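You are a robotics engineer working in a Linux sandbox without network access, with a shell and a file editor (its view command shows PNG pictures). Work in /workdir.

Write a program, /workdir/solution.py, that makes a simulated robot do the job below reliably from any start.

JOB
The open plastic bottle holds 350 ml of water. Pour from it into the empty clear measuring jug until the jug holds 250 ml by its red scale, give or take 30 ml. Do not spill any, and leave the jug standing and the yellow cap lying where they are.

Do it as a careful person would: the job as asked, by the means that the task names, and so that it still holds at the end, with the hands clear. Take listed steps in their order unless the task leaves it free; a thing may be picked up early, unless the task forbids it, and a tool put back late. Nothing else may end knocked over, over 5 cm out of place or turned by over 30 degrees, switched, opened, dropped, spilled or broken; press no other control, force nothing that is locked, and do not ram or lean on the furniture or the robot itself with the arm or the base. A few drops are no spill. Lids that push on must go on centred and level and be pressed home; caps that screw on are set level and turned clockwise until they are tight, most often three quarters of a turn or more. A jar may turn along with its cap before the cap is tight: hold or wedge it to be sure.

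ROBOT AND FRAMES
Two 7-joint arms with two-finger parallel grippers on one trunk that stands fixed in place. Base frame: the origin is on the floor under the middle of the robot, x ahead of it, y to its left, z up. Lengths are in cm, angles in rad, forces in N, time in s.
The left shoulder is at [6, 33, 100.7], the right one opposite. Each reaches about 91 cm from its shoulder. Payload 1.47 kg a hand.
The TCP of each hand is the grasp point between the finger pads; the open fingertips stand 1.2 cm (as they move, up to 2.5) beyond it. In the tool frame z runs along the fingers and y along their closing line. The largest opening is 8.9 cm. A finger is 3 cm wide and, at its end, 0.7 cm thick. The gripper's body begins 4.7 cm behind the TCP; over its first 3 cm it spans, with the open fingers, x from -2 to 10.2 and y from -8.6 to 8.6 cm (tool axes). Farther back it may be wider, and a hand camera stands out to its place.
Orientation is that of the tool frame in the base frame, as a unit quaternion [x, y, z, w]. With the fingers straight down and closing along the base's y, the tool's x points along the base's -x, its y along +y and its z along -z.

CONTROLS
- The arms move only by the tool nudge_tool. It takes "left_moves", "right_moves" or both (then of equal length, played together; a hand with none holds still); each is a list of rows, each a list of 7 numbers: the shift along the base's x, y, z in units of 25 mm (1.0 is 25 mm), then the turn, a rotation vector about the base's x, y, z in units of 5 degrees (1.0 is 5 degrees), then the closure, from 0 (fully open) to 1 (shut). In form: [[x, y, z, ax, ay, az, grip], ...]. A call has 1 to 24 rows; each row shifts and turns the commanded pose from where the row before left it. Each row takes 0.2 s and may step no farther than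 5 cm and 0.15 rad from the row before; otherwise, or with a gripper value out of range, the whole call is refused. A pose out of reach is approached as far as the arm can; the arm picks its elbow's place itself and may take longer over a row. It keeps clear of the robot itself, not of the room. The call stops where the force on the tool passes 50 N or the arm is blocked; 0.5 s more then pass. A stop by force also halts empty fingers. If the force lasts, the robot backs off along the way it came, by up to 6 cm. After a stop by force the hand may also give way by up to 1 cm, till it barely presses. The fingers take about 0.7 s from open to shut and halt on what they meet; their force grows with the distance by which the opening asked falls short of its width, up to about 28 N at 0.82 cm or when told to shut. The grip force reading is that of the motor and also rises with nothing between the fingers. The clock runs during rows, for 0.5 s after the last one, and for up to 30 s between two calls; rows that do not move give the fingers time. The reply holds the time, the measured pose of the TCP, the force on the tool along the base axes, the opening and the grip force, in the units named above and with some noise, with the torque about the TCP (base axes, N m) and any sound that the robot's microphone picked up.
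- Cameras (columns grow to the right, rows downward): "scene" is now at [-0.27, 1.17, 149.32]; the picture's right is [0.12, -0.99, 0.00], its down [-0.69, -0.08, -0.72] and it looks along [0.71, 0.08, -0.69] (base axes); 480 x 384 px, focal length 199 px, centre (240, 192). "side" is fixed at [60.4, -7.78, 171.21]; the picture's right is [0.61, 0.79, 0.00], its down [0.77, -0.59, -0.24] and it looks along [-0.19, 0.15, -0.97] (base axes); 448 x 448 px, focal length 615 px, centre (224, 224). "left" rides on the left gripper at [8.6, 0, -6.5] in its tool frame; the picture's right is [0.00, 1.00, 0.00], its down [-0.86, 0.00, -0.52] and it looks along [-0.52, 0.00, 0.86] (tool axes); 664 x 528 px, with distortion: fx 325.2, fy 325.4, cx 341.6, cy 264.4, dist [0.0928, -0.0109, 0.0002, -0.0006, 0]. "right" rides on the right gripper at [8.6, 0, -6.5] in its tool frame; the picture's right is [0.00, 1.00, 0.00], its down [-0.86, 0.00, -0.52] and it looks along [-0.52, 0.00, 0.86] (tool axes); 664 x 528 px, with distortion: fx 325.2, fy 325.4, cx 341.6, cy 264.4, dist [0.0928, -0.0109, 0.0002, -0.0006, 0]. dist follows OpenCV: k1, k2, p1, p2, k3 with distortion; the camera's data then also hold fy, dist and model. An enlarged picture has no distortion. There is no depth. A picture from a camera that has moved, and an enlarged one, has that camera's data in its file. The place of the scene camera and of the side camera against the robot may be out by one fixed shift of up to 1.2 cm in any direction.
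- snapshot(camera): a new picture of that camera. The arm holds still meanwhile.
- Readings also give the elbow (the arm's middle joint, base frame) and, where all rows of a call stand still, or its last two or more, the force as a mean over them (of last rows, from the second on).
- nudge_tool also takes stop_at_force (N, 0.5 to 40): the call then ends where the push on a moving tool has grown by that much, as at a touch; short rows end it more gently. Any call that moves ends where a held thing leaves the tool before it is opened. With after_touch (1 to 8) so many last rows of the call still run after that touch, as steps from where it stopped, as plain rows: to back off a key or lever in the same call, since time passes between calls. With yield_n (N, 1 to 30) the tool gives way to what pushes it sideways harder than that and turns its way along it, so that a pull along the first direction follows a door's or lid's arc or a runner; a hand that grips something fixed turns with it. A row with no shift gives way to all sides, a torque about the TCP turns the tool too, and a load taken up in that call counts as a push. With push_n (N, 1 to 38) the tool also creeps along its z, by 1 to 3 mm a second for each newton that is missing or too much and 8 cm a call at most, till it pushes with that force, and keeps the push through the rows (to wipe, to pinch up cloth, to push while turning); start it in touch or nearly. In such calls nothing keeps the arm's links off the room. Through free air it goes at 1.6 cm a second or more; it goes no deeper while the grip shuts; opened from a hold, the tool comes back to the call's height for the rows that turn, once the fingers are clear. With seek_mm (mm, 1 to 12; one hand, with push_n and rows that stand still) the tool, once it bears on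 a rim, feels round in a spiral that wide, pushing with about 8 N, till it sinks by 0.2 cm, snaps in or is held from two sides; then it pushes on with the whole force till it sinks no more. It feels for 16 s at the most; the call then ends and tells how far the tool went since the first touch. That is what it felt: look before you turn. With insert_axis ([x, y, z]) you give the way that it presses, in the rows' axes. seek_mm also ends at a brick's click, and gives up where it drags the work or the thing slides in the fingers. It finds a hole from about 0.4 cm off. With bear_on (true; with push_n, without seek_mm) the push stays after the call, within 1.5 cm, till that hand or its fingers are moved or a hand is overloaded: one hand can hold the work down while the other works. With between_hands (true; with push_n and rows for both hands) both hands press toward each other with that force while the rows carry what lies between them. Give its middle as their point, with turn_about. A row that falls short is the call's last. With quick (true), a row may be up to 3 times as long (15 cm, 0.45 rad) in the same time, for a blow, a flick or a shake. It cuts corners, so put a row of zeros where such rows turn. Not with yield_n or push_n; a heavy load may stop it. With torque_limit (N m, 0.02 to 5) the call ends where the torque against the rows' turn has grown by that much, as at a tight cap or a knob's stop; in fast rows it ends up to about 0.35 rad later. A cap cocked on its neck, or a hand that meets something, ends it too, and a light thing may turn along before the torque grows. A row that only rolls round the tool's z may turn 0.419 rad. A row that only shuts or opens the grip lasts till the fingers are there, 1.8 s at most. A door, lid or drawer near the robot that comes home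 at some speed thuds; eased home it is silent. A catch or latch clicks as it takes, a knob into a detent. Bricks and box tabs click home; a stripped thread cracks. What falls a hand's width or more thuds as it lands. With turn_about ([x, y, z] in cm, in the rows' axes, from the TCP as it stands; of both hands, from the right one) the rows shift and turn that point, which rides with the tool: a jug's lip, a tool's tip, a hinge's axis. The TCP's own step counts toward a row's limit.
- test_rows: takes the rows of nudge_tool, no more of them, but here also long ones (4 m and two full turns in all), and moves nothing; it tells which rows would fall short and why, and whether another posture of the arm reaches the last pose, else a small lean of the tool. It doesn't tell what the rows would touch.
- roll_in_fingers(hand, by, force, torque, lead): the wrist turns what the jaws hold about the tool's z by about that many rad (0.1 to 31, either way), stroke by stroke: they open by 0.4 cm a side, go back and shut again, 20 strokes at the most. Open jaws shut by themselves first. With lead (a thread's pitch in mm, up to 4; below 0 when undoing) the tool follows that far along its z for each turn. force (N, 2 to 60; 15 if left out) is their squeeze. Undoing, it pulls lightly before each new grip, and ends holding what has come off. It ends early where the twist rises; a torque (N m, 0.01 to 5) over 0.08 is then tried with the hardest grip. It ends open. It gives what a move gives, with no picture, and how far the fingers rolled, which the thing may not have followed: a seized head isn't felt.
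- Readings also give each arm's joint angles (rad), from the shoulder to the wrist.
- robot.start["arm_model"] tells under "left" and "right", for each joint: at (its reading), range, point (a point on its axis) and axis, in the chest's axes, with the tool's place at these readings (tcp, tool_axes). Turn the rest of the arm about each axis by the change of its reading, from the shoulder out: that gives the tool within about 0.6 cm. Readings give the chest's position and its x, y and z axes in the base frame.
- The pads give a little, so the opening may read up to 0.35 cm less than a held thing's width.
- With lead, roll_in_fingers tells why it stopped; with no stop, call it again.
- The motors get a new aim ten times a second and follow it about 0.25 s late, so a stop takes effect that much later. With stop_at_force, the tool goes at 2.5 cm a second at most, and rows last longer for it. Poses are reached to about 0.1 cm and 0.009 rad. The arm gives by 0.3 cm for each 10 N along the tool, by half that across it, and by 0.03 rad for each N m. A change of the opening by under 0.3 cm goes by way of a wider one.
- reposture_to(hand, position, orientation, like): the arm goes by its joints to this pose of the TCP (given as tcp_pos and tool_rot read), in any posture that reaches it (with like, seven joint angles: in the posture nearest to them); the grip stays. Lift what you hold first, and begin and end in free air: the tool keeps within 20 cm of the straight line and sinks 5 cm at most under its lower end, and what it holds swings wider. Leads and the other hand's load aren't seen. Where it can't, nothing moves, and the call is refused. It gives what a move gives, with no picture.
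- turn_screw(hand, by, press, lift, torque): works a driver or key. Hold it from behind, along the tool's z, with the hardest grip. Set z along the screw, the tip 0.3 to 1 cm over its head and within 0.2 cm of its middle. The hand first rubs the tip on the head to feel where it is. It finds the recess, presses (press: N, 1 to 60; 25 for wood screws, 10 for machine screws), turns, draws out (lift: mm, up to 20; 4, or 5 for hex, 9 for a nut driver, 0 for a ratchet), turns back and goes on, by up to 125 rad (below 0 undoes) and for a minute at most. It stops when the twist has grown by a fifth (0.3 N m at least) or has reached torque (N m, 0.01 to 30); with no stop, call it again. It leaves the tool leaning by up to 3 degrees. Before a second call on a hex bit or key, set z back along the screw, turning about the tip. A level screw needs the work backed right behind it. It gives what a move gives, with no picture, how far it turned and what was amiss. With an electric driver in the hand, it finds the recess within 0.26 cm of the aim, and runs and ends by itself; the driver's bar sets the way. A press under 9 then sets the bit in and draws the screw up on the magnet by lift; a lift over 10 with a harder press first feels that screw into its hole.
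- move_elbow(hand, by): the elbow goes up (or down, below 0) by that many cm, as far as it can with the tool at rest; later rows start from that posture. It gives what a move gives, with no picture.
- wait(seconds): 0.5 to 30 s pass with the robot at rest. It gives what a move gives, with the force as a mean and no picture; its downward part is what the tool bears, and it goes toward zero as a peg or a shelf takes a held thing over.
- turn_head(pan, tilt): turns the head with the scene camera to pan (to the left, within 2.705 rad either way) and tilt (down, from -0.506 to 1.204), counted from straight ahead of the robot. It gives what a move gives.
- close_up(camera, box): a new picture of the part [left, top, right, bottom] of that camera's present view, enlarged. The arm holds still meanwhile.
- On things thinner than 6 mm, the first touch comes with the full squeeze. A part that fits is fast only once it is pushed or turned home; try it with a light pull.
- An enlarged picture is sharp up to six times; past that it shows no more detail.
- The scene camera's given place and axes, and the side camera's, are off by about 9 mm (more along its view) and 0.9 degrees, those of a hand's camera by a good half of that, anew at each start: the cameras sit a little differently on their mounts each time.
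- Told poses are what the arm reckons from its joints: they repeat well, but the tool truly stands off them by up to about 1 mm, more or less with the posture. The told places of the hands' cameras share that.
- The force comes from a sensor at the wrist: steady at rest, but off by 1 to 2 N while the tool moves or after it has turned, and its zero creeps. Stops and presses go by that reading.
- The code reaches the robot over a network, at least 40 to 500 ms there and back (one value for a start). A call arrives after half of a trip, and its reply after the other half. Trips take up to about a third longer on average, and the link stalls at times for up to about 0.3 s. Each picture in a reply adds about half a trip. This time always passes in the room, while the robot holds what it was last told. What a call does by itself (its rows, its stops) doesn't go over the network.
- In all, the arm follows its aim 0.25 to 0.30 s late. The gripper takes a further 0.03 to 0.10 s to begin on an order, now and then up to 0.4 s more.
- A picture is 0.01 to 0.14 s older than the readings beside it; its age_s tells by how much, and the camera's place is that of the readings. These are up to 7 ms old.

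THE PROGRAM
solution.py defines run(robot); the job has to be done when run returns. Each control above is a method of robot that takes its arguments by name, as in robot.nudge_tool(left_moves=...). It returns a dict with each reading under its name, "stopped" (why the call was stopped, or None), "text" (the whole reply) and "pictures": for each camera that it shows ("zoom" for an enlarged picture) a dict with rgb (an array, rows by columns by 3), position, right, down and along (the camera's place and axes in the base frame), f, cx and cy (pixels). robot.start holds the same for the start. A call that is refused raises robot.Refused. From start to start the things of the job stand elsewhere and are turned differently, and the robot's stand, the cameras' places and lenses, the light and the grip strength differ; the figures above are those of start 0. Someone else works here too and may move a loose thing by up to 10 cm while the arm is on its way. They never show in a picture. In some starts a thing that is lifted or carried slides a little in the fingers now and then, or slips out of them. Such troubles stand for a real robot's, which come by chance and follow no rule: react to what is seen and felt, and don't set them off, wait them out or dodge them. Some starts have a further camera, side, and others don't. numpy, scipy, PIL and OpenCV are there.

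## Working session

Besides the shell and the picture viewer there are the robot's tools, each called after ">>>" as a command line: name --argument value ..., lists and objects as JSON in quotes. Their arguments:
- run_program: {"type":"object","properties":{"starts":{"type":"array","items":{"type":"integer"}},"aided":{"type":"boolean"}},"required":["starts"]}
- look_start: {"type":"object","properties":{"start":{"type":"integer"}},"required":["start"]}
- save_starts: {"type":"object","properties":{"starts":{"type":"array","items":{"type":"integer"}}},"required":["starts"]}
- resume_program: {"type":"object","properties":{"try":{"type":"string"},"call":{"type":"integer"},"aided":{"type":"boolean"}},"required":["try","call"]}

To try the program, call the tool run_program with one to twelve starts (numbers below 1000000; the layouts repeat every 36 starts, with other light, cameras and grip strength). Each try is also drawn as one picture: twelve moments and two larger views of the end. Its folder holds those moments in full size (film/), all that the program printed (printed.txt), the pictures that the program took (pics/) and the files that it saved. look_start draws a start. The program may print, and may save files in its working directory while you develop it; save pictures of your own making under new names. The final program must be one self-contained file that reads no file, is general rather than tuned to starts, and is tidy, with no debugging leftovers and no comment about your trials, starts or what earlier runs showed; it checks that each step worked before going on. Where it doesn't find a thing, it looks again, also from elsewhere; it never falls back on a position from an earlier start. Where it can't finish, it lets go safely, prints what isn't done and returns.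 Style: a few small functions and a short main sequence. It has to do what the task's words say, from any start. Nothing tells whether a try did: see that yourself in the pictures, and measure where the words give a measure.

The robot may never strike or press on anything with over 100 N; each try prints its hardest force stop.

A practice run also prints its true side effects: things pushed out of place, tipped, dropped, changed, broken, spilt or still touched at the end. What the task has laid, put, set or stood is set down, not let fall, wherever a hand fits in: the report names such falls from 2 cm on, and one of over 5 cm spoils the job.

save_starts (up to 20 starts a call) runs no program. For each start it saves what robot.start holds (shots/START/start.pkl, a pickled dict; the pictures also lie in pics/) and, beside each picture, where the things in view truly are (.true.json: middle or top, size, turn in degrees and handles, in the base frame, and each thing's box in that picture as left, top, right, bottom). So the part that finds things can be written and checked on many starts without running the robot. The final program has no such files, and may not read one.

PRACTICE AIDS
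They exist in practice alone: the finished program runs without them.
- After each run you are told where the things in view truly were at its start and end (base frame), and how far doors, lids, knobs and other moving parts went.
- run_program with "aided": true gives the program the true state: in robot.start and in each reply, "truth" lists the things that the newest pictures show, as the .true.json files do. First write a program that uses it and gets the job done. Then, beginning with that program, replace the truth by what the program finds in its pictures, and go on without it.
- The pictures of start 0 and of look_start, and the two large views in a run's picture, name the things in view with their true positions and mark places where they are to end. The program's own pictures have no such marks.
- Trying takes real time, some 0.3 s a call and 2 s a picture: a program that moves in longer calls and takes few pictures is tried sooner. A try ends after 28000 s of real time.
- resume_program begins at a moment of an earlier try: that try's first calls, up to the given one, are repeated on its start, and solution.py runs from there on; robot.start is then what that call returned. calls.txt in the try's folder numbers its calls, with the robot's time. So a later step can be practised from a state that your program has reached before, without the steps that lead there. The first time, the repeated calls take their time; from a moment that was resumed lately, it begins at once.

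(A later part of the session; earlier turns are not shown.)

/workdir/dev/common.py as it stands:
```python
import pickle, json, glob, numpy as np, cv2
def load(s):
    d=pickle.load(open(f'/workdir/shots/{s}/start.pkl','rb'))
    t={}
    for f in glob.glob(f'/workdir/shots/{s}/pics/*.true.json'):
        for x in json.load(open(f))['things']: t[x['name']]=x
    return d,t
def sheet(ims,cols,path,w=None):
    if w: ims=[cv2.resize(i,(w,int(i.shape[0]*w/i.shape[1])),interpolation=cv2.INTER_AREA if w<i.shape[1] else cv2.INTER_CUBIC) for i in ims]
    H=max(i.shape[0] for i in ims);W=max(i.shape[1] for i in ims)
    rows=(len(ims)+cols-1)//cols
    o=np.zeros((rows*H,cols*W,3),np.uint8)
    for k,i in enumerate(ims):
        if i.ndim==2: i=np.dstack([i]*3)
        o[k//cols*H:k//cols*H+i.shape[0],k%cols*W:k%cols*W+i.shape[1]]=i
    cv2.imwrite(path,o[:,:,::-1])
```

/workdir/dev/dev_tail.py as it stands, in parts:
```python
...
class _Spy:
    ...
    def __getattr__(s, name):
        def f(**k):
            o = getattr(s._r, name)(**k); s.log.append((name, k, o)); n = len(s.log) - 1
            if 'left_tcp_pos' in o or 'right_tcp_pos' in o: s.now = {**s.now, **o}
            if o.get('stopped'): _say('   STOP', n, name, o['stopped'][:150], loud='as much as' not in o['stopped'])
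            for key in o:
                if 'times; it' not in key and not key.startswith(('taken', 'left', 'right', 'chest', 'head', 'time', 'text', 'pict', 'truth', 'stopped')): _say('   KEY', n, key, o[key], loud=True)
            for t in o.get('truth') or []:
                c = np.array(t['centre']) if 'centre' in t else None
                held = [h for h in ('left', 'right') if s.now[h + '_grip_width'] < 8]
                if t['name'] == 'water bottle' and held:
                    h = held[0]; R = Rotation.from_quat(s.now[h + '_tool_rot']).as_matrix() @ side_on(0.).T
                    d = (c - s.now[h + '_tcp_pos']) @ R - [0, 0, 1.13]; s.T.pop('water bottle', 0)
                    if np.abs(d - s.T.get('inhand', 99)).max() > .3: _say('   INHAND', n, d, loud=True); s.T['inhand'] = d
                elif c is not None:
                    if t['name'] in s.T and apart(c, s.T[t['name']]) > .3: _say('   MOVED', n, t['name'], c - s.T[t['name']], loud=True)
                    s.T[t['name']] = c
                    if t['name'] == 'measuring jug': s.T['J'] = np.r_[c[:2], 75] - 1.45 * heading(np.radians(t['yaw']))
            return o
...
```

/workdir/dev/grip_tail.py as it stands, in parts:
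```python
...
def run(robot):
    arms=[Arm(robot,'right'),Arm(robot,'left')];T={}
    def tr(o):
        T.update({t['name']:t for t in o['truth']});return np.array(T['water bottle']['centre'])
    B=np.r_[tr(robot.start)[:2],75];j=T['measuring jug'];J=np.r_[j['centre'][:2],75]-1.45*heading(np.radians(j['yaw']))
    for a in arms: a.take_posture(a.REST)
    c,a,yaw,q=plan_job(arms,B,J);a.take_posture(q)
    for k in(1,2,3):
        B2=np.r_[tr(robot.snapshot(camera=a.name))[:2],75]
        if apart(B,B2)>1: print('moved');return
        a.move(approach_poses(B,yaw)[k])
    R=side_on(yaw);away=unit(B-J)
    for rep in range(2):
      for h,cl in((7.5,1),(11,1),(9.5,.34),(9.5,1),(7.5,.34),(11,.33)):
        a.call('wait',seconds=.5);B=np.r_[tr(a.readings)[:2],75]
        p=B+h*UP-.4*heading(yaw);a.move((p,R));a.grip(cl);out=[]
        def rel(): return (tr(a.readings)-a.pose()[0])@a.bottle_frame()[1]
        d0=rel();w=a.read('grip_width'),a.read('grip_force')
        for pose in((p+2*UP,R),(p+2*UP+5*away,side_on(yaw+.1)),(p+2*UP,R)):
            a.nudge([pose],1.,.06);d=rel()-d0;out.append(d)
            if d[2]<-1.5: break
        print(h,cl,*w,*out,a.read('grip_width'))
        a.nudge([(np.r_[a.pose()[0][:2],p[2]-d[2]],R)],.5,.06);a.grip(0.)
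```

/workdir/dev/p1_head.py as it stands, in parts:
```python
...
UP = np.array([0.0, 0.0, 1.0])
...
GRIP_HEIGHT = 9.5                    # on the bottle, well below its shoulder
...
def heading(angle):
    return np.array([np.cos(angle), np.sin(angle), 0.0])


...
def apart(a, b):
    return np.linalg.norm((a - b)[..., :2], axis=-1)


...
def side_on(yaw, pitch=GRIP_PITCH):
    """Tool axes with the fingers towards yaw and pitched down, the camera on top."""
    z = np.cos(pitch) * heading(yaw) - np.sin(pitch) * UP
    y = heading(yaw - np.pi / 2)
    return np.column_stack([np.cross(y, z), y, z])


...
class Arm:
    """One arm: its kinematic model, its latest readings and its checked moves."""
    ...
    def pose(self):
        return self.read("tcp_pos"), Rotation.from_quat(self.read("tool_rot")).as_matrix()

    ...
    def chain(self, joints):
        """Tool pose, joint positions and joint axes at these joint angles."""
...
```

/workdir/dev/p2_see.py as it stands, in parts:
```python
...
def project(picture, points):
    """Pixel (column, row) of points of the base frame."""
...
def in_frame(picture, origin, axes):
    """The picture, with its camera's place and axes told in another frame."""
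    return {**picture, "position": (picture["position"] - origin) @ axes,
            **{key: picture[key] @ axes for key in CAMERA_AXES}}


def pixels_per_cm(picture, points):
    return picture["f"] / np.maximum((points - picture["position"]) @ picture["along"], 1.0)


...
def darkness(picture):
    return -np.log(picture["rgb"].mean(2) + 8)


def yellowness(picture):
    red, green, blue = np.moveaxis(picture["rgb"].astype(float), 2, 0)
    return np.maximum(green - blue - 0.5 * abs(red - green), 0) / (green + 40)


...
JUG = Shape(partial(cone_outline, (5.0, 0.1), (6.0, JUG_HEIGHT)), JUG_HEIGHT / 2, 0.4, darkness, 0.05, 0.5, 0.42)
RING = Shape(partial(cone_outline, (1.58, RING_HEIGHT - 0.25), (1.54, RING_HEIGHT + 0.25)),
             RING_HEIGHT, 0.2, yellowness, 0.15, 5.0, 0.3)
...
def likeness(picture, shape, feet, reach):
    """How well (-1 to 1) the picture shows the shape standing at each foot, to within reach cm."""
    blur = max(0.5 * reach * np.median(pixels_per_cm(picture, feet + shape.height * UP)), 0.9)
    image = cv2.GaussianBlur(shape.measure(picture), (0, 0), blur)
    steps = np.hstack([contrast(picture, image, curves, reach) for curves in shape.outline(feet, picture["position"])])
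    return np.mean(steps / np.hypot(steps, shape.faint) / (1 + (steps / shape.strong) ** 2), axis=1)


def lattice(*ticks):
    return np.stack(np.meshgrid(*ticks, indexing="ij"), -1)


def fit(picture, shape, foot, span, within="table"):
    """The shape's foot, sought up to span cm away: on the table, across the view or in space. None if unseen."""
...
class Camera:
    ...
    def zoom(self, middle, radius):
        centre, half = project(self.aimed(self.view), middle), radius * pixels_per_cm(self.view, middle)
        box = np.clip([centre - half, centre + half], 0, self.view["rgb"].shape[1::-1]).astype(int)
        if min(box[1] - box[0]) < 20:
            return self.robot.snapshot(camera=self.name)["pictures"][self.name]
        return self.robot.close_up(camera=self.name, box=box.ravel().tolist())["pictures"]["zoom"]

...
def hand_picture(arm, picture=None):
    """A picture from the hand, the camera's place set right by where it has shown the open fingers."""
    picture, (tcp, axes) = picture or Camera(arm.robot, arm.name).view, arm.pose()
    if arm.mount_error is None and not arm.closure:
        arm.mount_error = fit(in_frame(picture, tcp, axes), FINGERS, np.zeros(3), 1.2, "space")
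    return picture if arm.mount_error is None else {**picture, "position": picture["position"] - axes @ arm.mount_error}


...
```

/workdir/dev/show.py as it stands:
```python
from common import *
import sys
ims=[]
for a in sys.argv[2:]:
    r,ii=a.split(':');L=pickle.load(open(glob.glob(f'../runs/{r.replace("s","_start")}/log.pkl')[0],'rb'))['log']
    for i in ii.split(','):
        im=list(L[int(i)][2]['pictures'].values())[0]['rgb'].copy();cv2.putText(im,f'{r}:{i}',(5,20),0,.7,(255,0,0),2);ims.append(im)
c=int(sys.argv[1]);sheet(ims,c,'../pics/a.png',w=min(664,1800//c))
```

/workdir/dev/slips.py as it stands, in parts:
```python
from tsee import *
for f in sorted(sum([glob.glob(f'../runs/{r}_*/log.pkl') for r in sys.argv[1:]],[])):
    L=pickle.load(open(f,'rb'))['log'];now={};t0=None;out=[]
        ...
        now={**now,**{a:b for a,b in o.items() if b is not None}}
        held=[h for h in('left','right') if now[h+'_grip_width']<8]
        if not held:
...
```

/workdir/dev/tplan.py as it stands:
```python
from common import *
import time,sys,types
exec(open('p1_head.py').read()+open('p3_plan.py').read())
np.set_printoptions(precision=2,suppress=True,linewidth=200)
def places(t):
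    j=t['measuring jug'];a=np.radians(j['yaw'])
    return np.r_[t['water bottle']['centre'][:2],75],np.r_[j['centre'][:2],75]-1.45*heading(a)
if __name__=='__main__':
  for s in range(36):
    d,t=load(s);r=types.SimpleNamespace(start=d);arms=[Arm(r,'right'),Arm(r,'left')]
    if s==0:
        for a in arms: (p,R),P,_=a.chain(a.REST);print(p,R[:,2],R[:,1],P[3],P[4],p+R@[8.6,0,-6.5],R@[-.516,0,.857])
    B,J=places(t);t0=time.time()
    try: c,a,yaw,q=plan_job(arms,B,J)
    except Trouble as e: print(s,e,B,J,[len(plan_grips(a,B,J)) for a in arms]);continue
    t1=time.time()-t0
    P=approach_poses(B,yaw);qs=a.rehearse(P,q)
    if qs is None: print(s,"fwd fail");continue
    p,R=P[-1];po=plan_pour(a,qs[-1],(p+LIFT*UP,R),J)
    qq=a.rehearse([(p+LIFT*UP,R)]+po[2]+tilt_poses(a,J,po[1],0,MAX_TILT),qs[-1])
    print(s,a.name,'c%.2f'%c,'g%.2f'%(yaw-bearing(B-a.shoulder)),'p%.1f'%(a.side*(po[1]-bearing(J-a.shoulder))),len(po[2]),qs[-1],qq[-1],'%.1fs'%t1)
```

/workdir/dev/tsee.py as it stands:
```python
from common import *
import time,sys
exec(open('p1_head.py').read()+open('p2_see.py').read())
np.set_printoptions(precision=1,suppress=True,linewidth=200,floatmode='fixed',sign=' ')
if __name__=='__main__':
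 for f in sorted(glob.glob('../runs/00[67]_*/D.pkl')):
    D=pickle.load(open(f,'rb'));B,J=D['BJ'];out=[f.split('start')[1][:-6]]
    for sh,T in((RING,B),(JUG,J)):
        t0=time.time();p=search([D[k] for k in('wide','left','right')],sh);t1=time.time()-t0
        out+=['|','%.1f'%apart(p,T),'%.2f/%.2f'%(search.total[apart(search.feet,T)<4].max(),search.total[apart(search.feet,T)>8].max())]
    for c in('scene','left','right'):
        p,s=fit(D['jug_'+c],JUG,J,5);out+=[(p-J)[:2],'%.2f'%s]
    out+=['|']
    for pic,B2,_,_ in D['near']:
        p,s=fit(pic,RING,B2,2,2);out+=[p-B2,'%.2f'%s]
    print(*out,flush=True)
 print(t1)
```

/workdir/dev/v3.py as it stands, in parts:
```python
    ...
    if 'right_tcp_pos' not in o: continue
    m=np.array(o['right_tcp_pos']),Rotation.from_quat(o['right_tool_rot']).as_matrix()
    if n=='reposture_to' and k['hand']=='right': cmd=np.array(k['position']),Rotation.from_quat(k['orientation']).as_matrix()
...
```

```bash
cd /workdir/dev; cat ../runs/004_start4/printed.txt | cut -c1-200 | head -30; python - <<'E'
from tplan import *
d,t=load(0);r=types.SimpleNamespace(start=d);a=Arm(r,'right')
print(a.limits)
for q in np.arange(-.1,1.6,.1):
    j=a.REST.copy();j[3]=q;_,P,_=a.chain(j);print('%.1f'%q,np.linalg.norm(P[5]-P[1]).round(2),np.linalg.norm(P[4]-P[0]).round(2))
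print(P,a.chain(j)[0][0])
for s in range(36):
    d,t=load(s);B,J=places(t);print(s,B[:2],J[:2],t['bottle cap']['centre'] if 'bottle cap' in t else list(t), apart(B,J).round(1))
E
python tplan.py
```

```text
move left [ 38  25 118] err [ 0.06 -0.02  0.01] 0.11 [1.012, -0.51, -0.501, 1.82, -0.241, 1.773, -2.621]
[-0.375, -0.922, 0.944, 2.794, 2.93, 0.695, -2.264]
move right [ 45.8 -11.2  85. ] err [ 0.06 -0.07 17.28] 0.3 [-0.635, -1.407, 1.429, 2.861, 3.058, 0.862, -1.721]
pre t 8.7 tilt 0.18 [0.81, -5.23, -2.63] [0.21, -0.39, 0.72] 8.87 0.0 [-0.634, -1.405, 1.428, 2.861, 3.058, 0.86, -1.724] {}
pre t 14.3 tilt 0.18 [0.77, -5.2, -2.6] [0.2, -0.37, 0.72] 8.87 0.1 [-0.634, -1.405, 1.428, 2.861, 3.058, 0.86, -1.724] {}
move right [54.6 -6.4 85. ] err [-8.57 -4.67 17.02] 0.19 [-0.658, -1.548, 1.506, 2.857, 3.07, 0.874, -1.569]
at t 16.9 tilt 0.18 [0.75, -5.21, -2.57] [0.22, -0.41, 0.76] 8.87 0.0 [-0.658, -1.546, 1.506, 2.857, 3.072, 0.874, -1.573] {}
shut t 19.9 tilt 0.54 [0.74, -5.15, -2.65] [0.26, -0.45, 0.75] 0.0 16.2 [-0.658, -1.546, 1.499, 2.857, 3.06, 0.873, -1.571] {}
move right [54.6 -6.4 90. ] err [-8.27 -4.54 11.75] 0.83 [-0.672, -1.539, 1.504, 2.847, 3.056, 0.876, -1.569]
up t 22.7 tilt 0.91 [0.73, -5.28, -2.72] [0.25, -0.43, 0.72] 0.0 16.6 [-0.67, -1.539, 1.504, 2.847, 3.056, 0.876, -1.569] {}
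up t 28.3 tilt 0.91 [0.68, -5.19, -2.68] [0.24, -0.44, 0.69] 0.0 16.3 [-0.67, -1.539, 1.504, 2.847, 3.056, 0.876, -1.569] {}
move right [79.9 -2.4 89.7] err [-22.52  -5.85   8.15] 2.84 [0.052, 0.058, 0.351, 2.489, 2.981, 0.965, -3.07]
0 t 33.2 tilt 0.57 [0.47, -5.05, -2.81] [0.25, -0.42, 0.67] 0.0 16.4 [0.052, 0.058, 0.351, 2.491, 2.981, 0.967, -3.07] {}
move right [79.7 -2.2 88.8] err [0.11 0.01 0.04] 0.25 [0.716, 0.951, -0.485, 1.503, 2.944, 0.895, -3.058]
25 t 39.0 tilt 24.82 [1.52, -4.67, -2.78] [0.25, -0.4, 0.67] 0.0 15.6 [0.716, 0.951, -0.483, 1.506, 2.946, 0.894, -3.058] {}
move right [78.9 -1.  89.7] err [ 0.42 -0.51 -0.24] 9.44 [0.99, 1.105, -0.852, 1.527, 3.063, 0.92, -3.063]
50 t 42.4 tilt 40.58 [2.29, -4.41, -2.6] [0.24, -0.36, 0.73] 0.0 16.7 [0.99, 1.105, -0.852, 1.527, 3.063, 0.92, -3.065] {}
move right [79.  -1.1 89.9] err [ 0.23 -0.38 -0.32] 16.47 [1.023, 1.134, -0.909, 1.532, 3.056, 0.929, -3.054]
60 t 45.0 tilt 43.6 [2.45, -4.29, -2.7] [0.27, -0.36, 0.74] 0.0 16.6 [1.021, 1.134, -0.908, 1.532, 3.056, 0.929, -3.054] {}
move right [79.  -1.1 90. ] err [ 0.35 -0.24  0.79] 5.82 [1.155, 1.306, -1.162, 1.531, 3.058, 0.899, -3.056]
64 t 52.5 tilt 60.34 [2.98, -3.88, -2.6] [0.28, -0.33, 0.68] 0.0 16.3 [1.155, 1.306, -1.161, 1.529, 3.058, 0.899, -3.056] {}
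64 t 54.1 tilt 60.34 [2.97, -3.85, -2.63] [0.28, -0.33, 0.73] 0.0 16.5 [1.155, 1.306, -1.161, 1.529, 3.058, 0.899, -3.056] {}
64 t 55.8 tilt 60.34 [2.94, -3.84, -2.65] [0.29, -0.35, 0.72] 0.0 16.4 [1.155, 1.306, -1.161, 1.531, 3.058, 0.899, -3.056] {}
64 t 59.5 tilt 60.34 [2.94, -3.88, -2.64] [0.28, -0.34, 0.69] 0.0 16.7 [1.155, 1.306, -1.161, 1.529, 3.058, 0.899, -3.056] {}
move right [79.  -1.1 90.2] err [ 0.29 -0.31  0.72] 6.04 [1.182, 1.353, -1.215, 1.538, 3.065, 0.904, -3.067]
68 t 64.7 tilt 64.66 [3.04, -3.69, -2.46] [0.28, -0.31, 0.73] 0.0 16.5 [1.182, 1.353, -1.215, 1.538, 3.065, 0.904, -3.067] {}
68 t 66.3 tilt 64.66 [3.05, -3.73, -2.44] [0.28, -0.31, 0.72] 0.0 16.5 [1.182, 1.353, -1.215, 1.538, 3.065, 0.904, -3.067] {}
68 t 67.9 tilt 64.66 [3.1, -3.77, -2.43] [0.28, -0.32, 0.71] 0.0 16.7 [1.182, 1.353, -1.215, 1.538, 3.065, 0.904, -3.067] {}
68 t 71.7 tilt 64.66 [3.03, -3.77, -2.37] [0.28, -0.31, 0.74] 0.0 16.6 [1.182, 1.353, -1.215, 1.538, 3.065, 0.904, -3.067] {}
move right [79.  -1.1 90.6] err [ 0.44 -0.32  0.88] 6.69 [1.199, 1.396, -1.272, 1.531, 3.056, 0.89, -3.056]
[[-2.97 -1.94 -2.97  0.03 -2.97 -1.58 -2.97]
 [ 2.97  1.98  2.97  3.08  2.97  3.03  2.97]]
-0.1 62.88 62.88
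0.0 63.6 63.6
0.1 64.16 64.16
0.2 64.56 64.56
0.3 64.8 64.8
0.4 64.88 64.88
0.5 64.8 64.8
0.6 64.56 64.56
0.7 64.16 64.16
0.8 63.6 63.6
0.9 62.88 62.88
1.0 62.0 62.0
1.1 60.98 60.98
1.2 59.8 59.8
1.3 58.47 58.47
1.4 57.0 57.0
1.5 55.39 55.39
[[  6.03 -33.   100.69]
 [  6.03 -33.   100.69]
 [-15.21 -37.08 120.46]
 [-11.87 -35.81 124.31]
 [  2.12 -29.01 155.79]
 [  2.12 -29.01 155.79]
 [ 13.98 -25.94 157.2 ]] [ 26.6  -23.77 149.42]
0 [ 55.4 -10. ] [61.06  6.71] ['water bottle', 'measuring jug'] 17.6
1 [43.7  3.4] [73.92 26.28] ['water bottle', 'measuring jug'] 37.9
2 [39.  -5.7] [79.08 15.18] ['water bottle', 'measuring jug', 'lid'] 45.2
3 [90.  -8.7] [71.79 14.64] ['water bottle', 'measuring jug'] 29.6
4 [54.6 -6.4] [71.52 10.25] ['water bottle', 'measuring jug'] 23.7
5 [ 46.5 -16.3] [79.24  7.76] ['water bottle', 'measuring jug'] 40.6
6 [ 73.7 -19.5] [85.91 -7.25] ['water bottle', 'measuring jug'] 17.3
7 [ 38.2 -11. ] [63.73  9.25] ['water bottle', 'measuring jug'] 32.6
8 [55.9  0.9] [74.31 19.97] ['water bottle', 'measuring jug'] 26.5
9 [ 63.6 -20.8] [70.12 26.53] ['water bottle', 'measuring jug', 'lid'] 47.8
10 [64.5  6.8] [ 78.84 -19.57] ['water bottle', 'measuring jug'] 30.0
11 [89.  -8.7] [84.2  13.34] ['water bottle', 'measuring jug'] 22.6
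12 [ 63.2 -12.9] [81.74  7.01] ['water bottle', 'measuring jug', 'lid'] 27.2
13 [ 50.3 -16.8] [74.3  22.74] ['water bottle', 'measuring jug'] 46.2
14 [63.3  4.9] [89.6  14.75] ['water bottle', 'measuring jug'] 28.1
15 [48.4  6.4] [81.06 -9.12] ['water bottle', 'measuring jug'] 36.2
16 [50.4 -9.8] [ 82.1  -12.18] ['water bottle', 'measuring jug'] 31.8
17 [58.3 -0.5] [85.17  5.07] ['water bottle', 'measuring jug'] 27.4
18 [42.6 -4.7] [74.05  5.65] ['water bottle', 'measuring jug', 'lid'] 33.1
19 [71.3 -4. ] [85.67  3.73] ['water bottle', 'measuring jug'] 16.3
20 [ 51.7 -10.7] [63.73 -2.09] ['water bottle', 'measuring jug'] 14.8
21 [ 69.9 -34.7] [87.43 -4.83] ['water bottle', 'measuring jug'] 34.6
22 [ 50.3 -15.8] [79.39  1.57] ['water bottle', 'measuring jug'] 33.9
23 [58.2 10.5] [86.75 -2.98] ['water bottle', 'measuring jug'] 31.6
24 [38.3 -4.9] [83.6   7.09] ['water bottle', 'measuring jug'] 46.9
25 [54.9 -8.5] [76.45 -3.29] ['water bottle', 'measuring jug', 'lid'] 22.2
26 [ 50.8 -10. ] [90.54 14.6 ] ['water bottle', 'measuring jug'] 46.7
27 [ 55.2 -20.6] [79.07  3.95] ['water bottle', 'measuring jug'] 34.2
28 [64.4 -2.5] [89.35 11.81] ['water bottle', 'measuring jug', 'lid'] 28.8
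29 [58.1  0.6] [75.63 13.71] ['water bottle', 'measuring jug'] 21.9
30 [ 35.5 -14.8] [88.47  4.54] ['water bottle', 'measuring jug'] 56.4
31 [71.  -2.8] [77.64 20.99] ['water bottle', 'measuring jug'] 24.7
32 [ 63.6 -22.1] [81.01 16.54] ['water bottle', 'measuring jug'] 42.4
33 [ 71.5 -27.5] [86.99 -2.84] ['water bottle', 'measuring jug'] 29.1
34 [50.9 -1.1] [89.23  8.72] ['water bottle', 'measuring jug', 'lid'] 39.6
35 [ 56.6 -12. ] [85.12 20.65] ['water bottle', 'measuring jug'] 43.4
[ 34.14 -24.12 122.87] [ 0.43 -0.   -0.9 ] [ 0.01  1.   -0.  ] [-11.87 -35.81 124.31] [ 16.9  -26.17 141.99] [ 23.57 -24.06 125.02] [ 0.84 -0.01 -0.55]
[ 34.13  24.13 122.87] [ 0.43  0.   -0.9 ] [-0.01  1.    0.  ] [-11.89  35.79 124.31] [ 16.89  26.17 141.98] [ 23.57  24.07 125.01] [ 0.84  0.01 -0.55]
0 right c0.77 g0.25 p-0.0 1 [ 0.3   0.82 -0.08  2.41 -0.44 -1.46  0.02] [ 0.88  0.99 -0.58  1.93  0.13 -1.24 -1.29] 0.3s
1 right c1.92 g0.50 p0.2 1 [ 0.46  0.83 -0.09  2.33 -0.87 -1.43  0.03] [ 0.93  1.86 -1.86  0.77  0.8  -0.12 -0.55] 1.5s
2 left c1.35 g0.75 p0.0 3 [ 1.29  0.88  0.09  2.16  1.25 -1.39 -0.13] [ 0.73  1.44 -1.15  1.62  0.25 -0.96 -0.7 ] 0.6s
3 right c0.27 g0.00 p-0.0 1 [ 0.28  1.51 -0.    0.73  0.   -0.46 -0.  ] [ 0.84  1.35 -0.76  1.23  0.25 -0.82 -1.15] 0.2s
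4 right c0.55 g-0.50 p-0.0 1 [ 0.82  0.86  0.06  2.23  0.87 -1.36 -0.07] [ 0.87  1.29 -0.8   1.41  0.22 -0.91 -1.1 ] 0.8s
5 left c0.55 g0.00 p0.0 3 [ 0.88  0.88  0.    2.14  0.   -1.25 -0.  ] [ 0.73  1.39 -1.03  1.49  0.25 -0.91 -0.86] 0.6s
6 right c0.16 g0.25 p-0.0 1 [-0.01  0.98  0.06  1.88 -0.47 -1.08  0.09] [ 0.49  1.47 -0.87  1.01  0.31 -0.69 -1.09] 0.3s
7 left c2.16 g0.50 p0.0 3 [ 1.26  0.85  0.07  2.26  0.87 -1.38 -0.06] [ 0.92  1.11 -0.92  2.15  0.17 -1.34 -0.96] 0.8s
8 right c0.57 g0.50 p-0.0 1 [ 0.26  0.91 -0.    2.05 -0.88 -1.24  0.15] [ 0.74  1.63 -1.07  0.68  0.46 -0.51 -1.03] 0.9s
9 right c0.94 g-0.50 p0.2 1 [ 0.54  0.89  0.02  2.11  0.87 -1.28 -0.12] [ 1.04  1.69 -1.24  0.77  1.22 -0.36 -1.54] 1.2s
10 right c1.06 g-0.25 p0.2 3 [ 0.82  1.01 -0.07  1.8   0.48 -1.03 -0.1 ] [ 0.8   1.28 -0.98  1.81  0.51 -0.89 -1.06] 1.2s
11 right c1.32 g0.00 p0.2 1 [ 0.28  1.43  0.    0.87 -0.   -0.53  0.  ] [ 0.69  1.85 -1.95  0.69  0.7  -0.08 -0.39] 0.4s
12 left c0.30 g0.00 p0.0 3 [ 0.68  1.02  0.    1.75  0.   -1.   -0.  ] [ 0.66  1.41 -0.99  1.33  0.26 -0.83 -0.92] 0.4s
13 left c1.65 g0.00 p0.6 1 [ 0.84  0.92  0.    2.04 -0.   -1.17 -0.  ] [ 0.76  1.   -0.51  1.86  1.23 -1.08 -1.88] 1.1s
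14 left c0.45 g0.00 p0.0 3 [ 0.46  0.88  0.    2.14 -0.   -1.25 -0.  ] [ 0.38  1.6  -1.14  0.85  0.39 -0.57 -0.88] 1.2s
15 right c0.68 g-0.50 p-0.0 3 [ 1.08  0.88  0.03  2.14  0.87 -1.3  -0.11] [ 0.7   1.44 -1.08  1.42  0.26 -0.86 -0.81] 0.5s
16 left c0.94 g0.00 p0.2 1 [ 0.77  0.86  0.    2.22  0.   -1.3   0.  ] [ 0.85  1.81 -1.6   0.9   0.89 -0.24 -0.84] 0.9s
17 left c0.39 g0.00 p0.0 3 [ 0.57  0.86  0.    2.2  -0.   -1.29 -0.  ] [ 0.57  1.53 -1.06  1.03  0.33 -0.67 -0.9 ] 0.6s
18 right c1.46 g-0.75 p-0.0 1 [ 1.08  0.84  0.15  2.32  1.27 -1.47 -0.02] [ 0.85  1.34 -0.91  1.44  0.24 -0.9  -0.99] 0.6s
19 left c0.52 g0.25 p0.0 3 [ 0.75  1.1  -0.12  1.59  0.52 -0.91 -0.13] [ 0.56  1.58 -1.15  0.94  0.37 -0.61 -0.85] 0.7s
20 left c2.44 g0.75 p0.0 3 [ 1.22  1.07 -0.06  1.6   1.33 -1.16 -0.45] [ 1.1   1.26 -1.04  1.96  0.21 -1.19 -0.82] 0.9s
21 right c0.29 g0.00 p-0.0 1 [-0.03  0.88 -0.    2.14  0.   -1.24  0.  ] [ 0.42  1.58 -0.93  0.71  0.41 -0.54 -1.13] 0.3s
22 left c0.30 g0.00 p0.0 3 [ 0.83  0.91  0.    2.07  0.   -1.19 -0.  ] [ 0.75  1.42 -1.02  1.35  0.27 -0.84 -0.88] 0.4s
23 right c0.53 g0.00 p-0.0 3 [ 0.7   0.94 -0.    1.98  0.   -1.14 -0.  ] [ 0.49  1.64 -1.22  0.77  0.44 -0.52 -0.85] 0.7s
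24 left c1.47 g-0.75 p0.0 1 [ 0.44  0.87 -0.1   2.2  -1.26 -1.41  0.1 ] [ 0.62  1.47 -1.04  1.21  0.29 -0.76 -0.88] 0.5s
25 left c0.43 g0.00 p0.0 3 [ 0.7   0.88  0.    2.13  0.   -1.24  0.  ] [ 0.8   1.37 -0.93  1.38  0.25 -0.87 -0.97] 0.5s
26 left c0.66 g0.00 p0.0 3 [ 0.76  0.86  0.    2.21 -0.   -1.29  0.  ] [ 0.34  1.69 -1.36  0.74  0.47 -0.48 -0.73] 1.6s
27 left c0.30 g0.00 p0.0 3 [ 0.83  1.01  0.    1.78  0.   -1.01 -0.  ] [ 0.74  1.39 -1.    1.42  0.25 -0.88 -0.9 ] 0.4s
28 left c0.50 g0.00 p0.0 3 [ 0.55  0.94  0.    1.97  0.   -1.13  0.  ] [ 0.4   1.63 -1.19  0.8   0.42 -0.54 -0.87] 1.4s
29 right c0.12 g0.25 p-0.0 1 [ 0.39  0.88  0.    2.16 -0.44 -1.26  0.05] [ 0.79  1.48 -0.92  1.02  0.31 -0.69 -1.04] 0.4s
30 left c0.97 g-0.50 p0.2 1 [ 0.7   0.86 -0.05  2.21 -0.87 -1.34  0.08] [ 0.72  1.75 -1.48  1.05  0.73 -0.33 -0.79] 0.8s
31 right c1.12 g0.00 p0.2 1 [ 0.43  0.99 -0.    1.83 -0.   -1.04  0.  ] [ 0.88  1.86 -1.81  0.79  0.89 -0.14 -0.68] 1.8s
32 left c0.47 g0.00 p0.0 3 [ 0.76  1.17  0.    1.42 -0.   -0.81  0.  ] [ 0.61  1.35 -0.99  1.53  0.24 -0.94 -0.89] 1.3s
33 right c0.33 g0.00 p-0.0 1 [ 0.08  0.9  -0.    2.07  0.   -1.2  -0.  ] [ 0.43  1.61 -1.    0.67  0.45 -0.51 -1.1 ] 0.3s
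34 left c0.89 g-0.50 p0.2 1 [ 0.33  0.87 -0.04  2.2  -0.87 -1.34  0.09] [ 0.68  1.69 -1.34  1.04  0.82 -0.38 -1.02] 1.2s
35 left c1.08 g0.00 p0.2 3 [ 0.73  0.93 -0.    2.   -0.   -1.15 -0.  ] [ 0.7   1.44 -1.08  1.51  0.58 -0.69 -1.03] 1.7s
```

```bash
cd /workdir/dev; cat > held.py <<'E'
from tsee import *
import types
out=[]
for f in sorted(sum([glob.glob(f'../runs/{r}_*/log.pkl') for r in sys.argv[1:]],[])):
    L=pickle.load(open(f,'rb'))['log'];now={};r=types.SimpleNamespace(start=L[0][2]);A={h:Arm(r,h) for h in('left','right')};T=None
    for a in A.values(): hand_picture(a,r.start['pictures'][a.name])
    for n,(name,k,o) in enumerate(L):
        now={**now,**{a:b for a,b in o.items() if b is not None}}
        for t in o.get('truth') or []:
            if t['name']=='water bottle':T=t
        if name=='snapshot' and k['camera'] in A:
            a=A[k['camera']];a.readings=now;a.closure=float(now[a.name+'_grip_width']<8)
            if a.pose()[0][2]>115: continue
            pic=hand_picture(a,o['pictures'][a.name])
            if a.closure:
                tcp,R=a.pose();R=R@side_on(0.).T
                out.append((f.split('/')[2].replace('_start','s')+':%d'%n,in_frame(pic,tcp,R),(np.array(T['centre'])-tcp)@R-[0,0,1.13],T['tilt'],np.degrees(np.arccos(R[2,2]))))
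pickle.dump(out,open('/tmp/held.pkl','wb'));print(len(out))
E
python held.py 009; cat > h2.py <<'E'
from tsee import *
D=pickle.load(open('/tmp/held.pkl','rb'))
for name,pic,d,tilt,ht in D:
    y=yellowness(pic);n,lab,st,_=cv2.connectedComponentsWithStats((cv2.blur(y,(3,3))>.3).astype(np.uint8))
    b=st[1+st[1:,4].argmax()] if n>1 else None
    if d[2]>-.8 and (b is None or b[2]<50): continue
    t0=time.time();fit(pic,RING,np.array([1.5,0,-GRIP_HEIGHT-3.3]),2.6,'space')
    print(name,d,tilt,round(ht),b,'| fit',fit.foot+[0,0,GRIP_HEIGHT],'%.2f %.1fs'%(fit.score,time.time()-t0),pic['position'])
E
python h2.py
```

```text
85
009s0:26 [ 1.1  0.0 -4.6] 0 0 [  285   215   151    81  2873] | fit [ 1.5  0.0 -4.8] 0.79 0.4s [-4.0  0.4  9.9]
009s0:28 [ 1.1  0.0 -4.6] 0 0 [  285   215   151    81  2881] | fit [ 1.4  0.0 -4.7] 0.79 0.4s [-4.0  0.4  9.9]
009s10:46 [-0.0 -0.2 -1.1] 4 0 [   109      0    406    142  29829] | fit [-0.3 -0.2 -1.3] 0.68 0.4s [-4.0 -0.4  9.7]
009s10:129 [ 0.6 -0.2 -2.8] 1 0 [  225   141   207    88  6345] | fit [ 0.9 -0.2 -3.1] 0.75 0.4s [-4.0 -0.4  9.7]
009s10:131 [ 0.6 -0.2 -2.8] 1 0 [  225   141   207    88  6345] | fit [ 0.9 -0.2 -3.1] 0.74 0.4s [-4.0 -0.4  9.7]
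009s10:170 [ 0.2 -0.1 -1.0] 62 62 [ 233    0  185    6  858] | fit [ 3.7 -0.1 -1.3] 0.18 0.4s [-4.0 -0.4  9.5]
009s10:180 [ 0.3 -0.2 -0.7] 2 0 [ 233    0  177    5  712] | fit [-3.6 -2.7 -1.6] 0.14 0.4s [-4.0 -0.4  9.7]
009s10:212 [ 0.6 -0.3 -2.8] 1 0 [  224   134   210    88  6594] | fit [ 0.9 -0.2 -2.9] 0.72 0.4s [-4.0 -0.4  9.7]
009s10:217 [ 0.6 -0.2 -2.8] 0 0 [  223   134   211    88  6714] | fit [ 1.0 -0.2 -2.9] 0.73 0.4s [-4.0 -0.4  9.7]
009s10:221 [ 0.6 -0.2 -3.1] 62 62 [  225   136   209    87  6314] | fit [ 1.0 -0.3 -3.1] 0.71 0.4s [-4.0 -0.4  9.5]
009s10:226 [ 0.5 -0.2 -3.1] 1 0 [  225   166   206    96  5886] | fit [ 0.7 -0.2 -3.3] 0.72 0.4s [-3.9 -0.4  9.7]
009s10:258 [ 1.3 -0.2 -4.8] 0 0 [  258   215   145    74  2673] | fit [ 1.7 -0.2 -5.0] 0.80 0.4s [-4.1 -0.4  9.7]
009s10:260 [ 1.3 -0.2 -4.8] 0 0 [  258   215   145    74  2676] | fit [ 1.7 -0.2 -5.0] 0.80 0.4s [-4.1 -0.4  9.7]
009s4:26 [-0.0  0.0 -1.9] 0 0 [   226     63    273    100  12883] | fit [ 0.5 -0.1 -1.9] 0.78 0.4s [-4.1  0.2  9.7]
009s4:28 [-0.0  0.0 -1.9] 0 0 [   225     63    274    100  12916] | fit [ 0.5 -0.1 -1.9] 0.78 0.4s [-4.1  0.2  9.7]
009s4:74 [-0.2  0.0 -1.3] 4 0 [   172      9    396    150  27630] | fit [-0.5 -0.1 -1.4] 0.66 0.4s [-4.1  0.1  9.7]
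009s4:76 [-0.2  0.0 -1.3] 4 0 [   172      9    396    150  27612] | fit [-0.5 -0.1 -1.4] 0.67 0.4s [-4.1  0.1  9.7]
009s4:106 [ 0.9 -0.0 -4.1] 4 0 [  268   201   179   100  3885] | fit [ 0.6 -0.1 -4.1] 0.82 0.4s [-4.1  0.2  9.8]
009s4:108 [ 0.9 -0.0 -4.1] 4 0 [  268   202   179    99  3876] | fit [ 0.6 -0.1 -4.2] 0.82 0.4s [-4.1  0.2  9.8]
009s6:26 [ 0.5 -0.1 -4.6] 1 0 [  252   227   143    76  2371] | fit [ 1.0  0.1 -5.0] 0.81 0.3s [-4.6 -0.2 10.0]
009s6:28 [ 0.5 -0.1 -4.6] 1 0 [  252   227   143    76  2367] | fit [ 1.0  0.1 -5.0] 0.81 0.4s [-4.6 -0.2 10.0]
009s6:61 [ 0.3  0.2 -4.5] 24 0 [  329   181   101    38  1608] | fit [ 5.1 -1.5 -5.7] 0.39 0.4s [-4.7 -0.3 10.0]
009s6:65 [ 0.2  0.3 -4.6] 53 62 [  332   183    99    37  1538] | fit [ 5.0 -2.0 -5.8] 0.39 0.4s [-4.6 -0.3 10.1]
009s6:75 [ 0.2  0.2 -4.8] 21 1 [  311   194   101    35  1576] | fit [ 5.1 -1.2 -6.4] 0.45 0.4s [-4.7 -0.3 10.0]
009s8:34 [ 0.2 -0.1 -0.2] 62 62 [  250     0   210    10  1486] | fit [ 1.9 -0.0 -0.4] 0.19 0.4s [-4.6  0.0 10.4]
```

```bash
cd /workdir/dev; cat > jugs.py <<'E'
from tsee import *
out=[]
for f in sorted(sum([glob.glob(f'../runs/{r}_*/log.pkl') for r in sys.argv[1:]],[])):
    L=pickle.load(open(f,'rb'))['log'];now={};J=None;seen={}
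    for n,(name,k,o) in enumerate(L):
        now={**now,**{a:b for a,b in o.items() if b is not None}}
        for t in o.get('truth') or []:
            if t['name']=='measuring jug':J=np.r_[t['centre'][:2],75]-1.45*heading(np.radians(t['yaw']))
        if name=='close_up' and J is not None:
            pic=o['pictures']['zoom'];c=project(pic,J+9*UP)/pic['rgb'].shape[1::-1]
            if abs(c-.5).max()>.12 or pixels_per_cm(pic,J)*60<pic['rgb'].shape[0]: continue
            key=(k['camera'],tuple(np.round(np.r_[now['left_tcp_pos'],now['right_tcp_pos']]/4)),tuple(np.round(np.r_[now['left_tool_rot'],now['right_tool_rot']]*8)))
            if key in seen or len(seen)>22: continue
            seen[key]=1;out.append((f.split('/')[2].replace('_start','s')+':%d'%n,k['camera'],pic,J))
pickle.dump(out,open('/tmp/jugs.pkl','wb'));print(len(out))
E
python jugs.py 008 009; cat > j2.py <<'E'
from tsee import *
D=pickle.load(open('/tmp/jugs.pkl','rb'))
def green(k):
    def m(p):
        r,g,b=np.moveaxis(np.log(p['rgb']+8.),2,0);return darkness(p)+k*(g-r)
    return m
V={'base':JUG,'g1':JUG._replace(measure=green(1)),'g2':JUG._replace(measure=green(2)),'f.03':JUG._replace(faint=.03),'g1f.03':JUG._replace(measure=green(1),faint=.03)}
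for vn,sh in V.items():
    R=[]
    for name,cam,pic,J in D:
        img=sh.measure(pic);s2=sh._replace(measure=lambda p:img)
        fit(pic,s2,J,2.4);a=fit.score;f=fit.foot
        t=np.arange(-10,10.1,.4);feet=f+lattice(t,t,[0]).reshape(-1,3);feet=feet[apart(feet,f)>3]
        sc=likeness(pic,s2,feet,.4);a0=likeness(pic,s2,f[None],.4)[0];fit(pic,s2,feet[sc.argmax()],.4)
        R.append((a,fit.score,a0,sc.max()))
    R=np.array(R);o=np.argsort(R[:,0])[:14]
    np.set_printoptions(precision=2)
    print(vn,'true',np.percentile(R[:,0],[2,5,10,25,50]),'false',np.percentile(R[:,1],[50,90,98,100]),'coarse wins',(R[:,2]>R[:,3]).mean())
    print('   ',*['%s %.2f'%(D[i][0],R[i,0]) for i in o],flush=True)
E
python j2.py
```

```text
253
base true [ 0.29  0.36  0.47  0.54  0.59] false [ 0.25  0.31  0.36  0.50] coarse wins 0.9525691699604744
    009s10:264 0.12 009s12:15 0.13 009s13:75 0.25 009s13:83 0.26 009s13:107 0.28 009s13:96 0.29 009s13:15 0.29 009s13:51 0.29 009s13:47 0.29 009s10:15 0.30 009s13:38 0.31 009s13:43 0.32 009s13:28 0.36 009s10:223 0.37
g1 true [ 0.29  0.39  0.49  0.57  0.62] false [ 0.25  0.32  0.37  0.49] coarse wins 0.9565217391304348
    009s12:15 0.12 009s10:264 0.13 009s13:75 0.27 009s13:83 0.28 009s13:107 0.29 009s13:96 0.29 009s13:51 0.32 009s13:47 0.32 009s10:15 0.32 009s13:15 0.32 009s13:38 0.33 009s13:43 0.34 009s10:176 0.39 009s10:42 0.39
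g2 true [ 0.33  0.43  0.49  0.59  0.64] false [ 0.26  0.32  0.39  0.46] coarse wins 0.9683794466403162
    009s12:15 0.11 009s10:264 0.15 009s13:75 0.28 009s13:83 0.30 009s13:107 0.30 009s13:51 0.33 009s10:15 0.33 009s13:47 0.34 009s13:15 0.34 009s13:38 0.36 009s13:43 0.36 009s13:96 0.37 009s10:176 0.42 009s13:28 0.43
f.03 true [ 0.32  0.44  0.53  0.62  0.67] false [ 0.30  0.38  0.44  0.56] coarse wins 0.9446640316205533
    009s10:264 0.13 009s12:15 0.15 009s13:38 0.27 009s13:75 0.30 009s13:83 0.30 009s13:96 0.32 009s13:107 0.33 009s13:51 0.33 009s13:47 0.33 009s13:15 0.35 009s10:15 0.35 009s13:43 0.36 009s13:28 0.42 009s5:15 0.46
g1f.03 true [ 0.35  0.45  0.56  0.65  0.70] false [ 0.30  0.38  0.42  0.55] coarse wins 0.9565217391304348
    009s12:15 0.14 009s10:264 0.16 009s13:96 0.32 009s13:75 0.32 009s13:83 0.32 009s13:107 0.35 009s13:47 0.36 009s13:51 0.36 009s10:15 0.37 009s13:15 0.38 009s13:38 0.38 009s13:43 0.39 009s5:15 0.45 009s13:28 0.46
```

```bash
cd /workdir/dev; sed -i "s/^V=.*/V={'g3':JUG._replace(measure=green(3)),'g5':JUG._replace(measure=green(5),faint=.06,strong=.6)}/" j2.py; python j2.py; python show.py 4 009s13:15,28,38,43,47,51,75,83,96,107 009s10:176,223; grep -v KEY ../runs/009_start13/log.txt | cut -c1-180 | head -70
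```

```text
g3 true [ 0.34  0.44  0.51  0.61  0.65] false [ 0.26  0.33  0.41  0.46] coarse wins 0.9683794466403162
    009s12:15 0.12 009s10:264 0.18 009s13:75 0.30 009s13:83 0.32 009s13:107 0.32 009s10:15 0.34 009s13:47 0.35 009s13:51 0.35 009s13:15 0.36 009s13:43 0.38 009s13:38 0.38 009s13:96 0.41 009s6:70 0.43 009s13:28 0.45
g5 true [ 0.35  0.45  0.51  0.60  0.64] false [ 0.28  0.36  0.42  0.45] coarse wins 0.9565217391304348
    009s12:15 0.11 009s10:264 0.20 009s13:107 0.29 009s13:75 0.31 009s13:83 0.33 009s10:15 0.35 009s13:47 0.36 009s13:15 0.36 009s13:51 0.37 009s13:43 0.39 009s13:38 0.40 009s6:70 0.42 009s13:96 0.43 009s13:28 0.46
  0   0.0 fit FING space 1.2 [-0.34 -0.14  0.73] 0.81 
  0   0.0 fit FING space 1.2 [-0.   -0.15 -0.56] 0.78 
  8   4.9 fit RING table 5 [ 50.29 -18.63  75.  ] 0.71 
  9   4.9 fit RING table 5 [ 54.13 -12.    75.  ] 0.01 MISS
 10   4.9 fit RING table 5 [ 51.11 -16.8   75.  ] 0.66 
 11   4.9 fit JUG table 5 [-0.03 -0.2   0.  ] 0.61 
 12   4.9 fit JUG table 5 [0.12 0.3  0.  ] 0.57 
 13   4.9 fit JUG table 5 [ 0.64 -0.64  0.  ] 0.67 
 13   4.9 plan_job left cost 1.72 yaw -0.84 [ 50.91 -17.24] [74.62 22.57]
 15  14.4 fit JUG table 12 [ 0.47 -0.01  0.  ] 0.29 MISS
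 16  14.4 fit JUG table 12 [9.52 1.58 0.  ] 0.22 MISS
 17  14.4 fit RING table 6 [ 50.02 -17.04  75.  ] 0.44 
 19  17.4 fit JUG table 12 [ 0.47 -0.27  0.  ] 0.57 
 20  17.4 fit RING space 1.4 [ 50.26 -17.04  74.81] 0.63 
 22  19.0 fit RING view 1.4 [ 50.19 -16.92  74.85] 0.66 
   INHAND 24 [ 0.59 -0.03  0.05]
 27  25.0 measure_slide [1.05 0.01] 0.0 6.09 20.7 [-0.1  0.5 -4.5]
 28  25.0 fit JUG table 12 [ 0.41 -0.02  0.  ] 0.34 MISS
 29  25.0 fit JUG table 12 [ 0.33 -0.25  0.  ] 0.64 
 33  33.8 measure_slide [3.7 0. ] 0.0 6.01 19.1 [-0.3  0.4 -3.9]
 34  33.8 fit JUG table 12 [ 0.32 -0.15  0.  ] 0.62 
 37  40.0 measure_slide [1.9 0. ] 0.0 6.01 19.6 [-0.4 -0.1 -3.6]
 38  40.0 fit JUG table 5 [-0.38 -0.23  0.  ] 0.31 MISS
 39  40.0 watch tilt 62.0 g 374 R [0.26 0.18 0.29] 0.66 R [-0.19 -0.18  0.34] 0.56 J [0.28 0.15 0.  ] 0.66 ml 0 [2.   0.05 1.19 0.24 3.21]
 43  45.0 fit JUG table 5 [-0.45  0.06  0.  ] 0.33 MISS
 44  45.0 watch tilt 70.7 g 386 R [0. 0. 0.] 0.70 R [0.   0.01 0.04] 0.56 J [0.21 0.14 0.  ] 0.66 ml 0 [2.   0.08 1.21 0.23 3.18]
 47  49.2 fit JUG table 5 [-0.49 -0.18  0.  ] 0.30 MISS
 48  49.2 watch tilt 77.9 g 382 R [0.04 0.04 0.03] 0.80 R [0.03 0.05 0.02] 0.55 J [0.08 0.07 0.  ] 0.64 ml 0 [2.   0.14 1.22 0.22 3.15]
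 51  52.7 fit JUG table 5 [-0.46 -0.12  0.  ] 0.30 MISS
 52  52.7 watch tilt 80.1 g 328 R [0. 0. 0.] 0.80 R [-0.01 -0.02 -0.01] 0.55 J [0.16 0.12 0.  ] 0.67 ml 0 [2.   0.08 1.21 0.26 3.15]
 55  56.2 fit JUG table 5 [ 0.31 -0.19  0.  ] 0.30 MISS
 56  56.2 watch tilt 82.1 g 355 R [0.02 0.02 0.01] 0.81 R [ 0.03  0.03 -0.02] 0.55 J [0.09 0.05 0.  ] 0.61 ml 0 [2.   0.14 1.31 0.24 4.8 ]
 59  59.7 fit JUG table 5 [-0.57 -0.14  0.  ] 0.29 MISS
 60  59.7 watch tilt 83.7 g 304 R [0. 0. 0.] 0.78 R [-0.02 -0.02 -0.01] 0.54 J [0.17 0.07 0.  ] 0.65 ml 0 [2.   0.11 1.4  0.26 3.15]
 63  63.3 fit JUG table 5 [-0.51 -0.16  0.  ] 0.31 MISS
 64  63.3 watch tilt 86.3 g 295 R [-0.03 -0.    0.05] 0.76 R [0.03 0.05 0.02] 0.55 J [0.04 0.06 0.  ] 0.61 ml 90 [2.   0.11 1.39 1.01 1.5 ]
 67  66.8 fit JUG table 5 [5.17 0.74 0.  ] 0.29 MISS
 68  66.8 watch tilt 88.1 g 236 R [ 0.03  0.   -0.05] 0.75 R [ 0.01 -0.02 -0.05] 0.54 J [0.12 0.08 0.  ] 0.57 ml 136 [2.   0.05 1.35 1.16 2.1 ]
 71  70.1 fit JUG table 5 [ 4.86 -0.35  0.  ] 0.26 MISS
 72  70.1 watch tilt 89.5 g 190 R [-0.02  0.01  0.06] 0.71 R [0.   0.02 0.03] 0.54 J [ 0.05 -0.02  0.  ] 0.61 ml 168 [2.   0.14 1.35 1.13 2.52]
 75  73.4 fit JUG table 5 [-0.55  0.01  0.  ] 0.29 MISS
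 76  73.4 watch tilt 90.5 g 139 R [-0.01 -0.    0.03] 0.69 R [0. 0. 0.] 0.54 J [0.05 0.04 0.  ] 0.59 ml 189 [3.   0.08 1.36 1.07 2.79]
 79  76.7 fit JUG table 5 [-0.61 -0.09  0.  ] 0.27 MISS
 80  76.7 watch tilt 91.4 g 114 R [ 0.03  0.02 -0.02] 0.66 R [-0.   -0.03 -0.03] 0.55 J [0.1  0.03 0.  ] 0.63 ml 208 [2.   0.11 1.34 0.99 3.03]
 83  80.1 fit JUG table 5 [-0.63 -0.16  0.  ] 0.31 MISS
 84  80.1 watch tilt 91.8 g 121 R [-0.03 -0.02  0.02] 0.65 R [ 0.03  0.02 -0.02] 0.54 J [ 0.06 -0.01  0.  ] 0.63 ml 220 [2.   0.11 1.37 1.13 3.18]
 87  83.4 fit JUG table 5 [3.28 0.51 0.  ] 0.29 MISS
 88  83.4 watch tilt 92.4 g 94 R [0.02 0.02 0.01] 0.62 R [-0.01  0.    0.03] 0.54 J [ 0.05 -0.02  0.  ] 0.62 ml 231 [2.   0.11 1.38 0.96 3.33]
 91  86.7 fit JUG table 5 [-0.53 -0.06  0.  ] 0.29 MISS
 92  86.7 watch tilt 92.9 g 63 R [-0.05 -0.03  0.04] 0.63 R [-0.03  0.    0.05] 0.55 J [0.07 0.09 0.  ] 0.61 ml 243 [2.   0.08 1.38 0.94 3.48]
 95  90.7 measure_slide [1.85 0.  ] 0.0 6.01 18.4 [-0.4 -0.1 -0.9]
 96  90.7 fit JUG table 5 [3.54 0.44 0.  ] 0.33 MISS
 97  90.7 watch tilt 62.0 g 88 R [-0.01  0.01 -0.14] 0.65 R [-0.08 -0.09 -0.02] 0.58 J [0.22 0.21 0.  ] 0.64 ml 252 [2.   0.08 1.34 1.27 3.6 ]
 99  95.9 fit JUG table 12 [-0.28 -0.12  0.  ] 0.62 
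100  95.9 measure_slide [3.75 0.  ] 0.0 6.01 18.4 [-0.5  0.2 -1.1]
   INHAND 101 [ 0.16 -0.04 -1.4 ]
   STOP 103 nudge_tool stopped in row 12 (left hand): the force on the tool changed by as much as was asked; the commanded pose now lies on the row's line, as far along as t
106 112.5 fit JUG table 4 [-0.41 -0.18  0.  ] 0.29 MISS
107 112.5 fit JUG table 4 [-1.8 -2.3  0. ] 0.29 MISS
```

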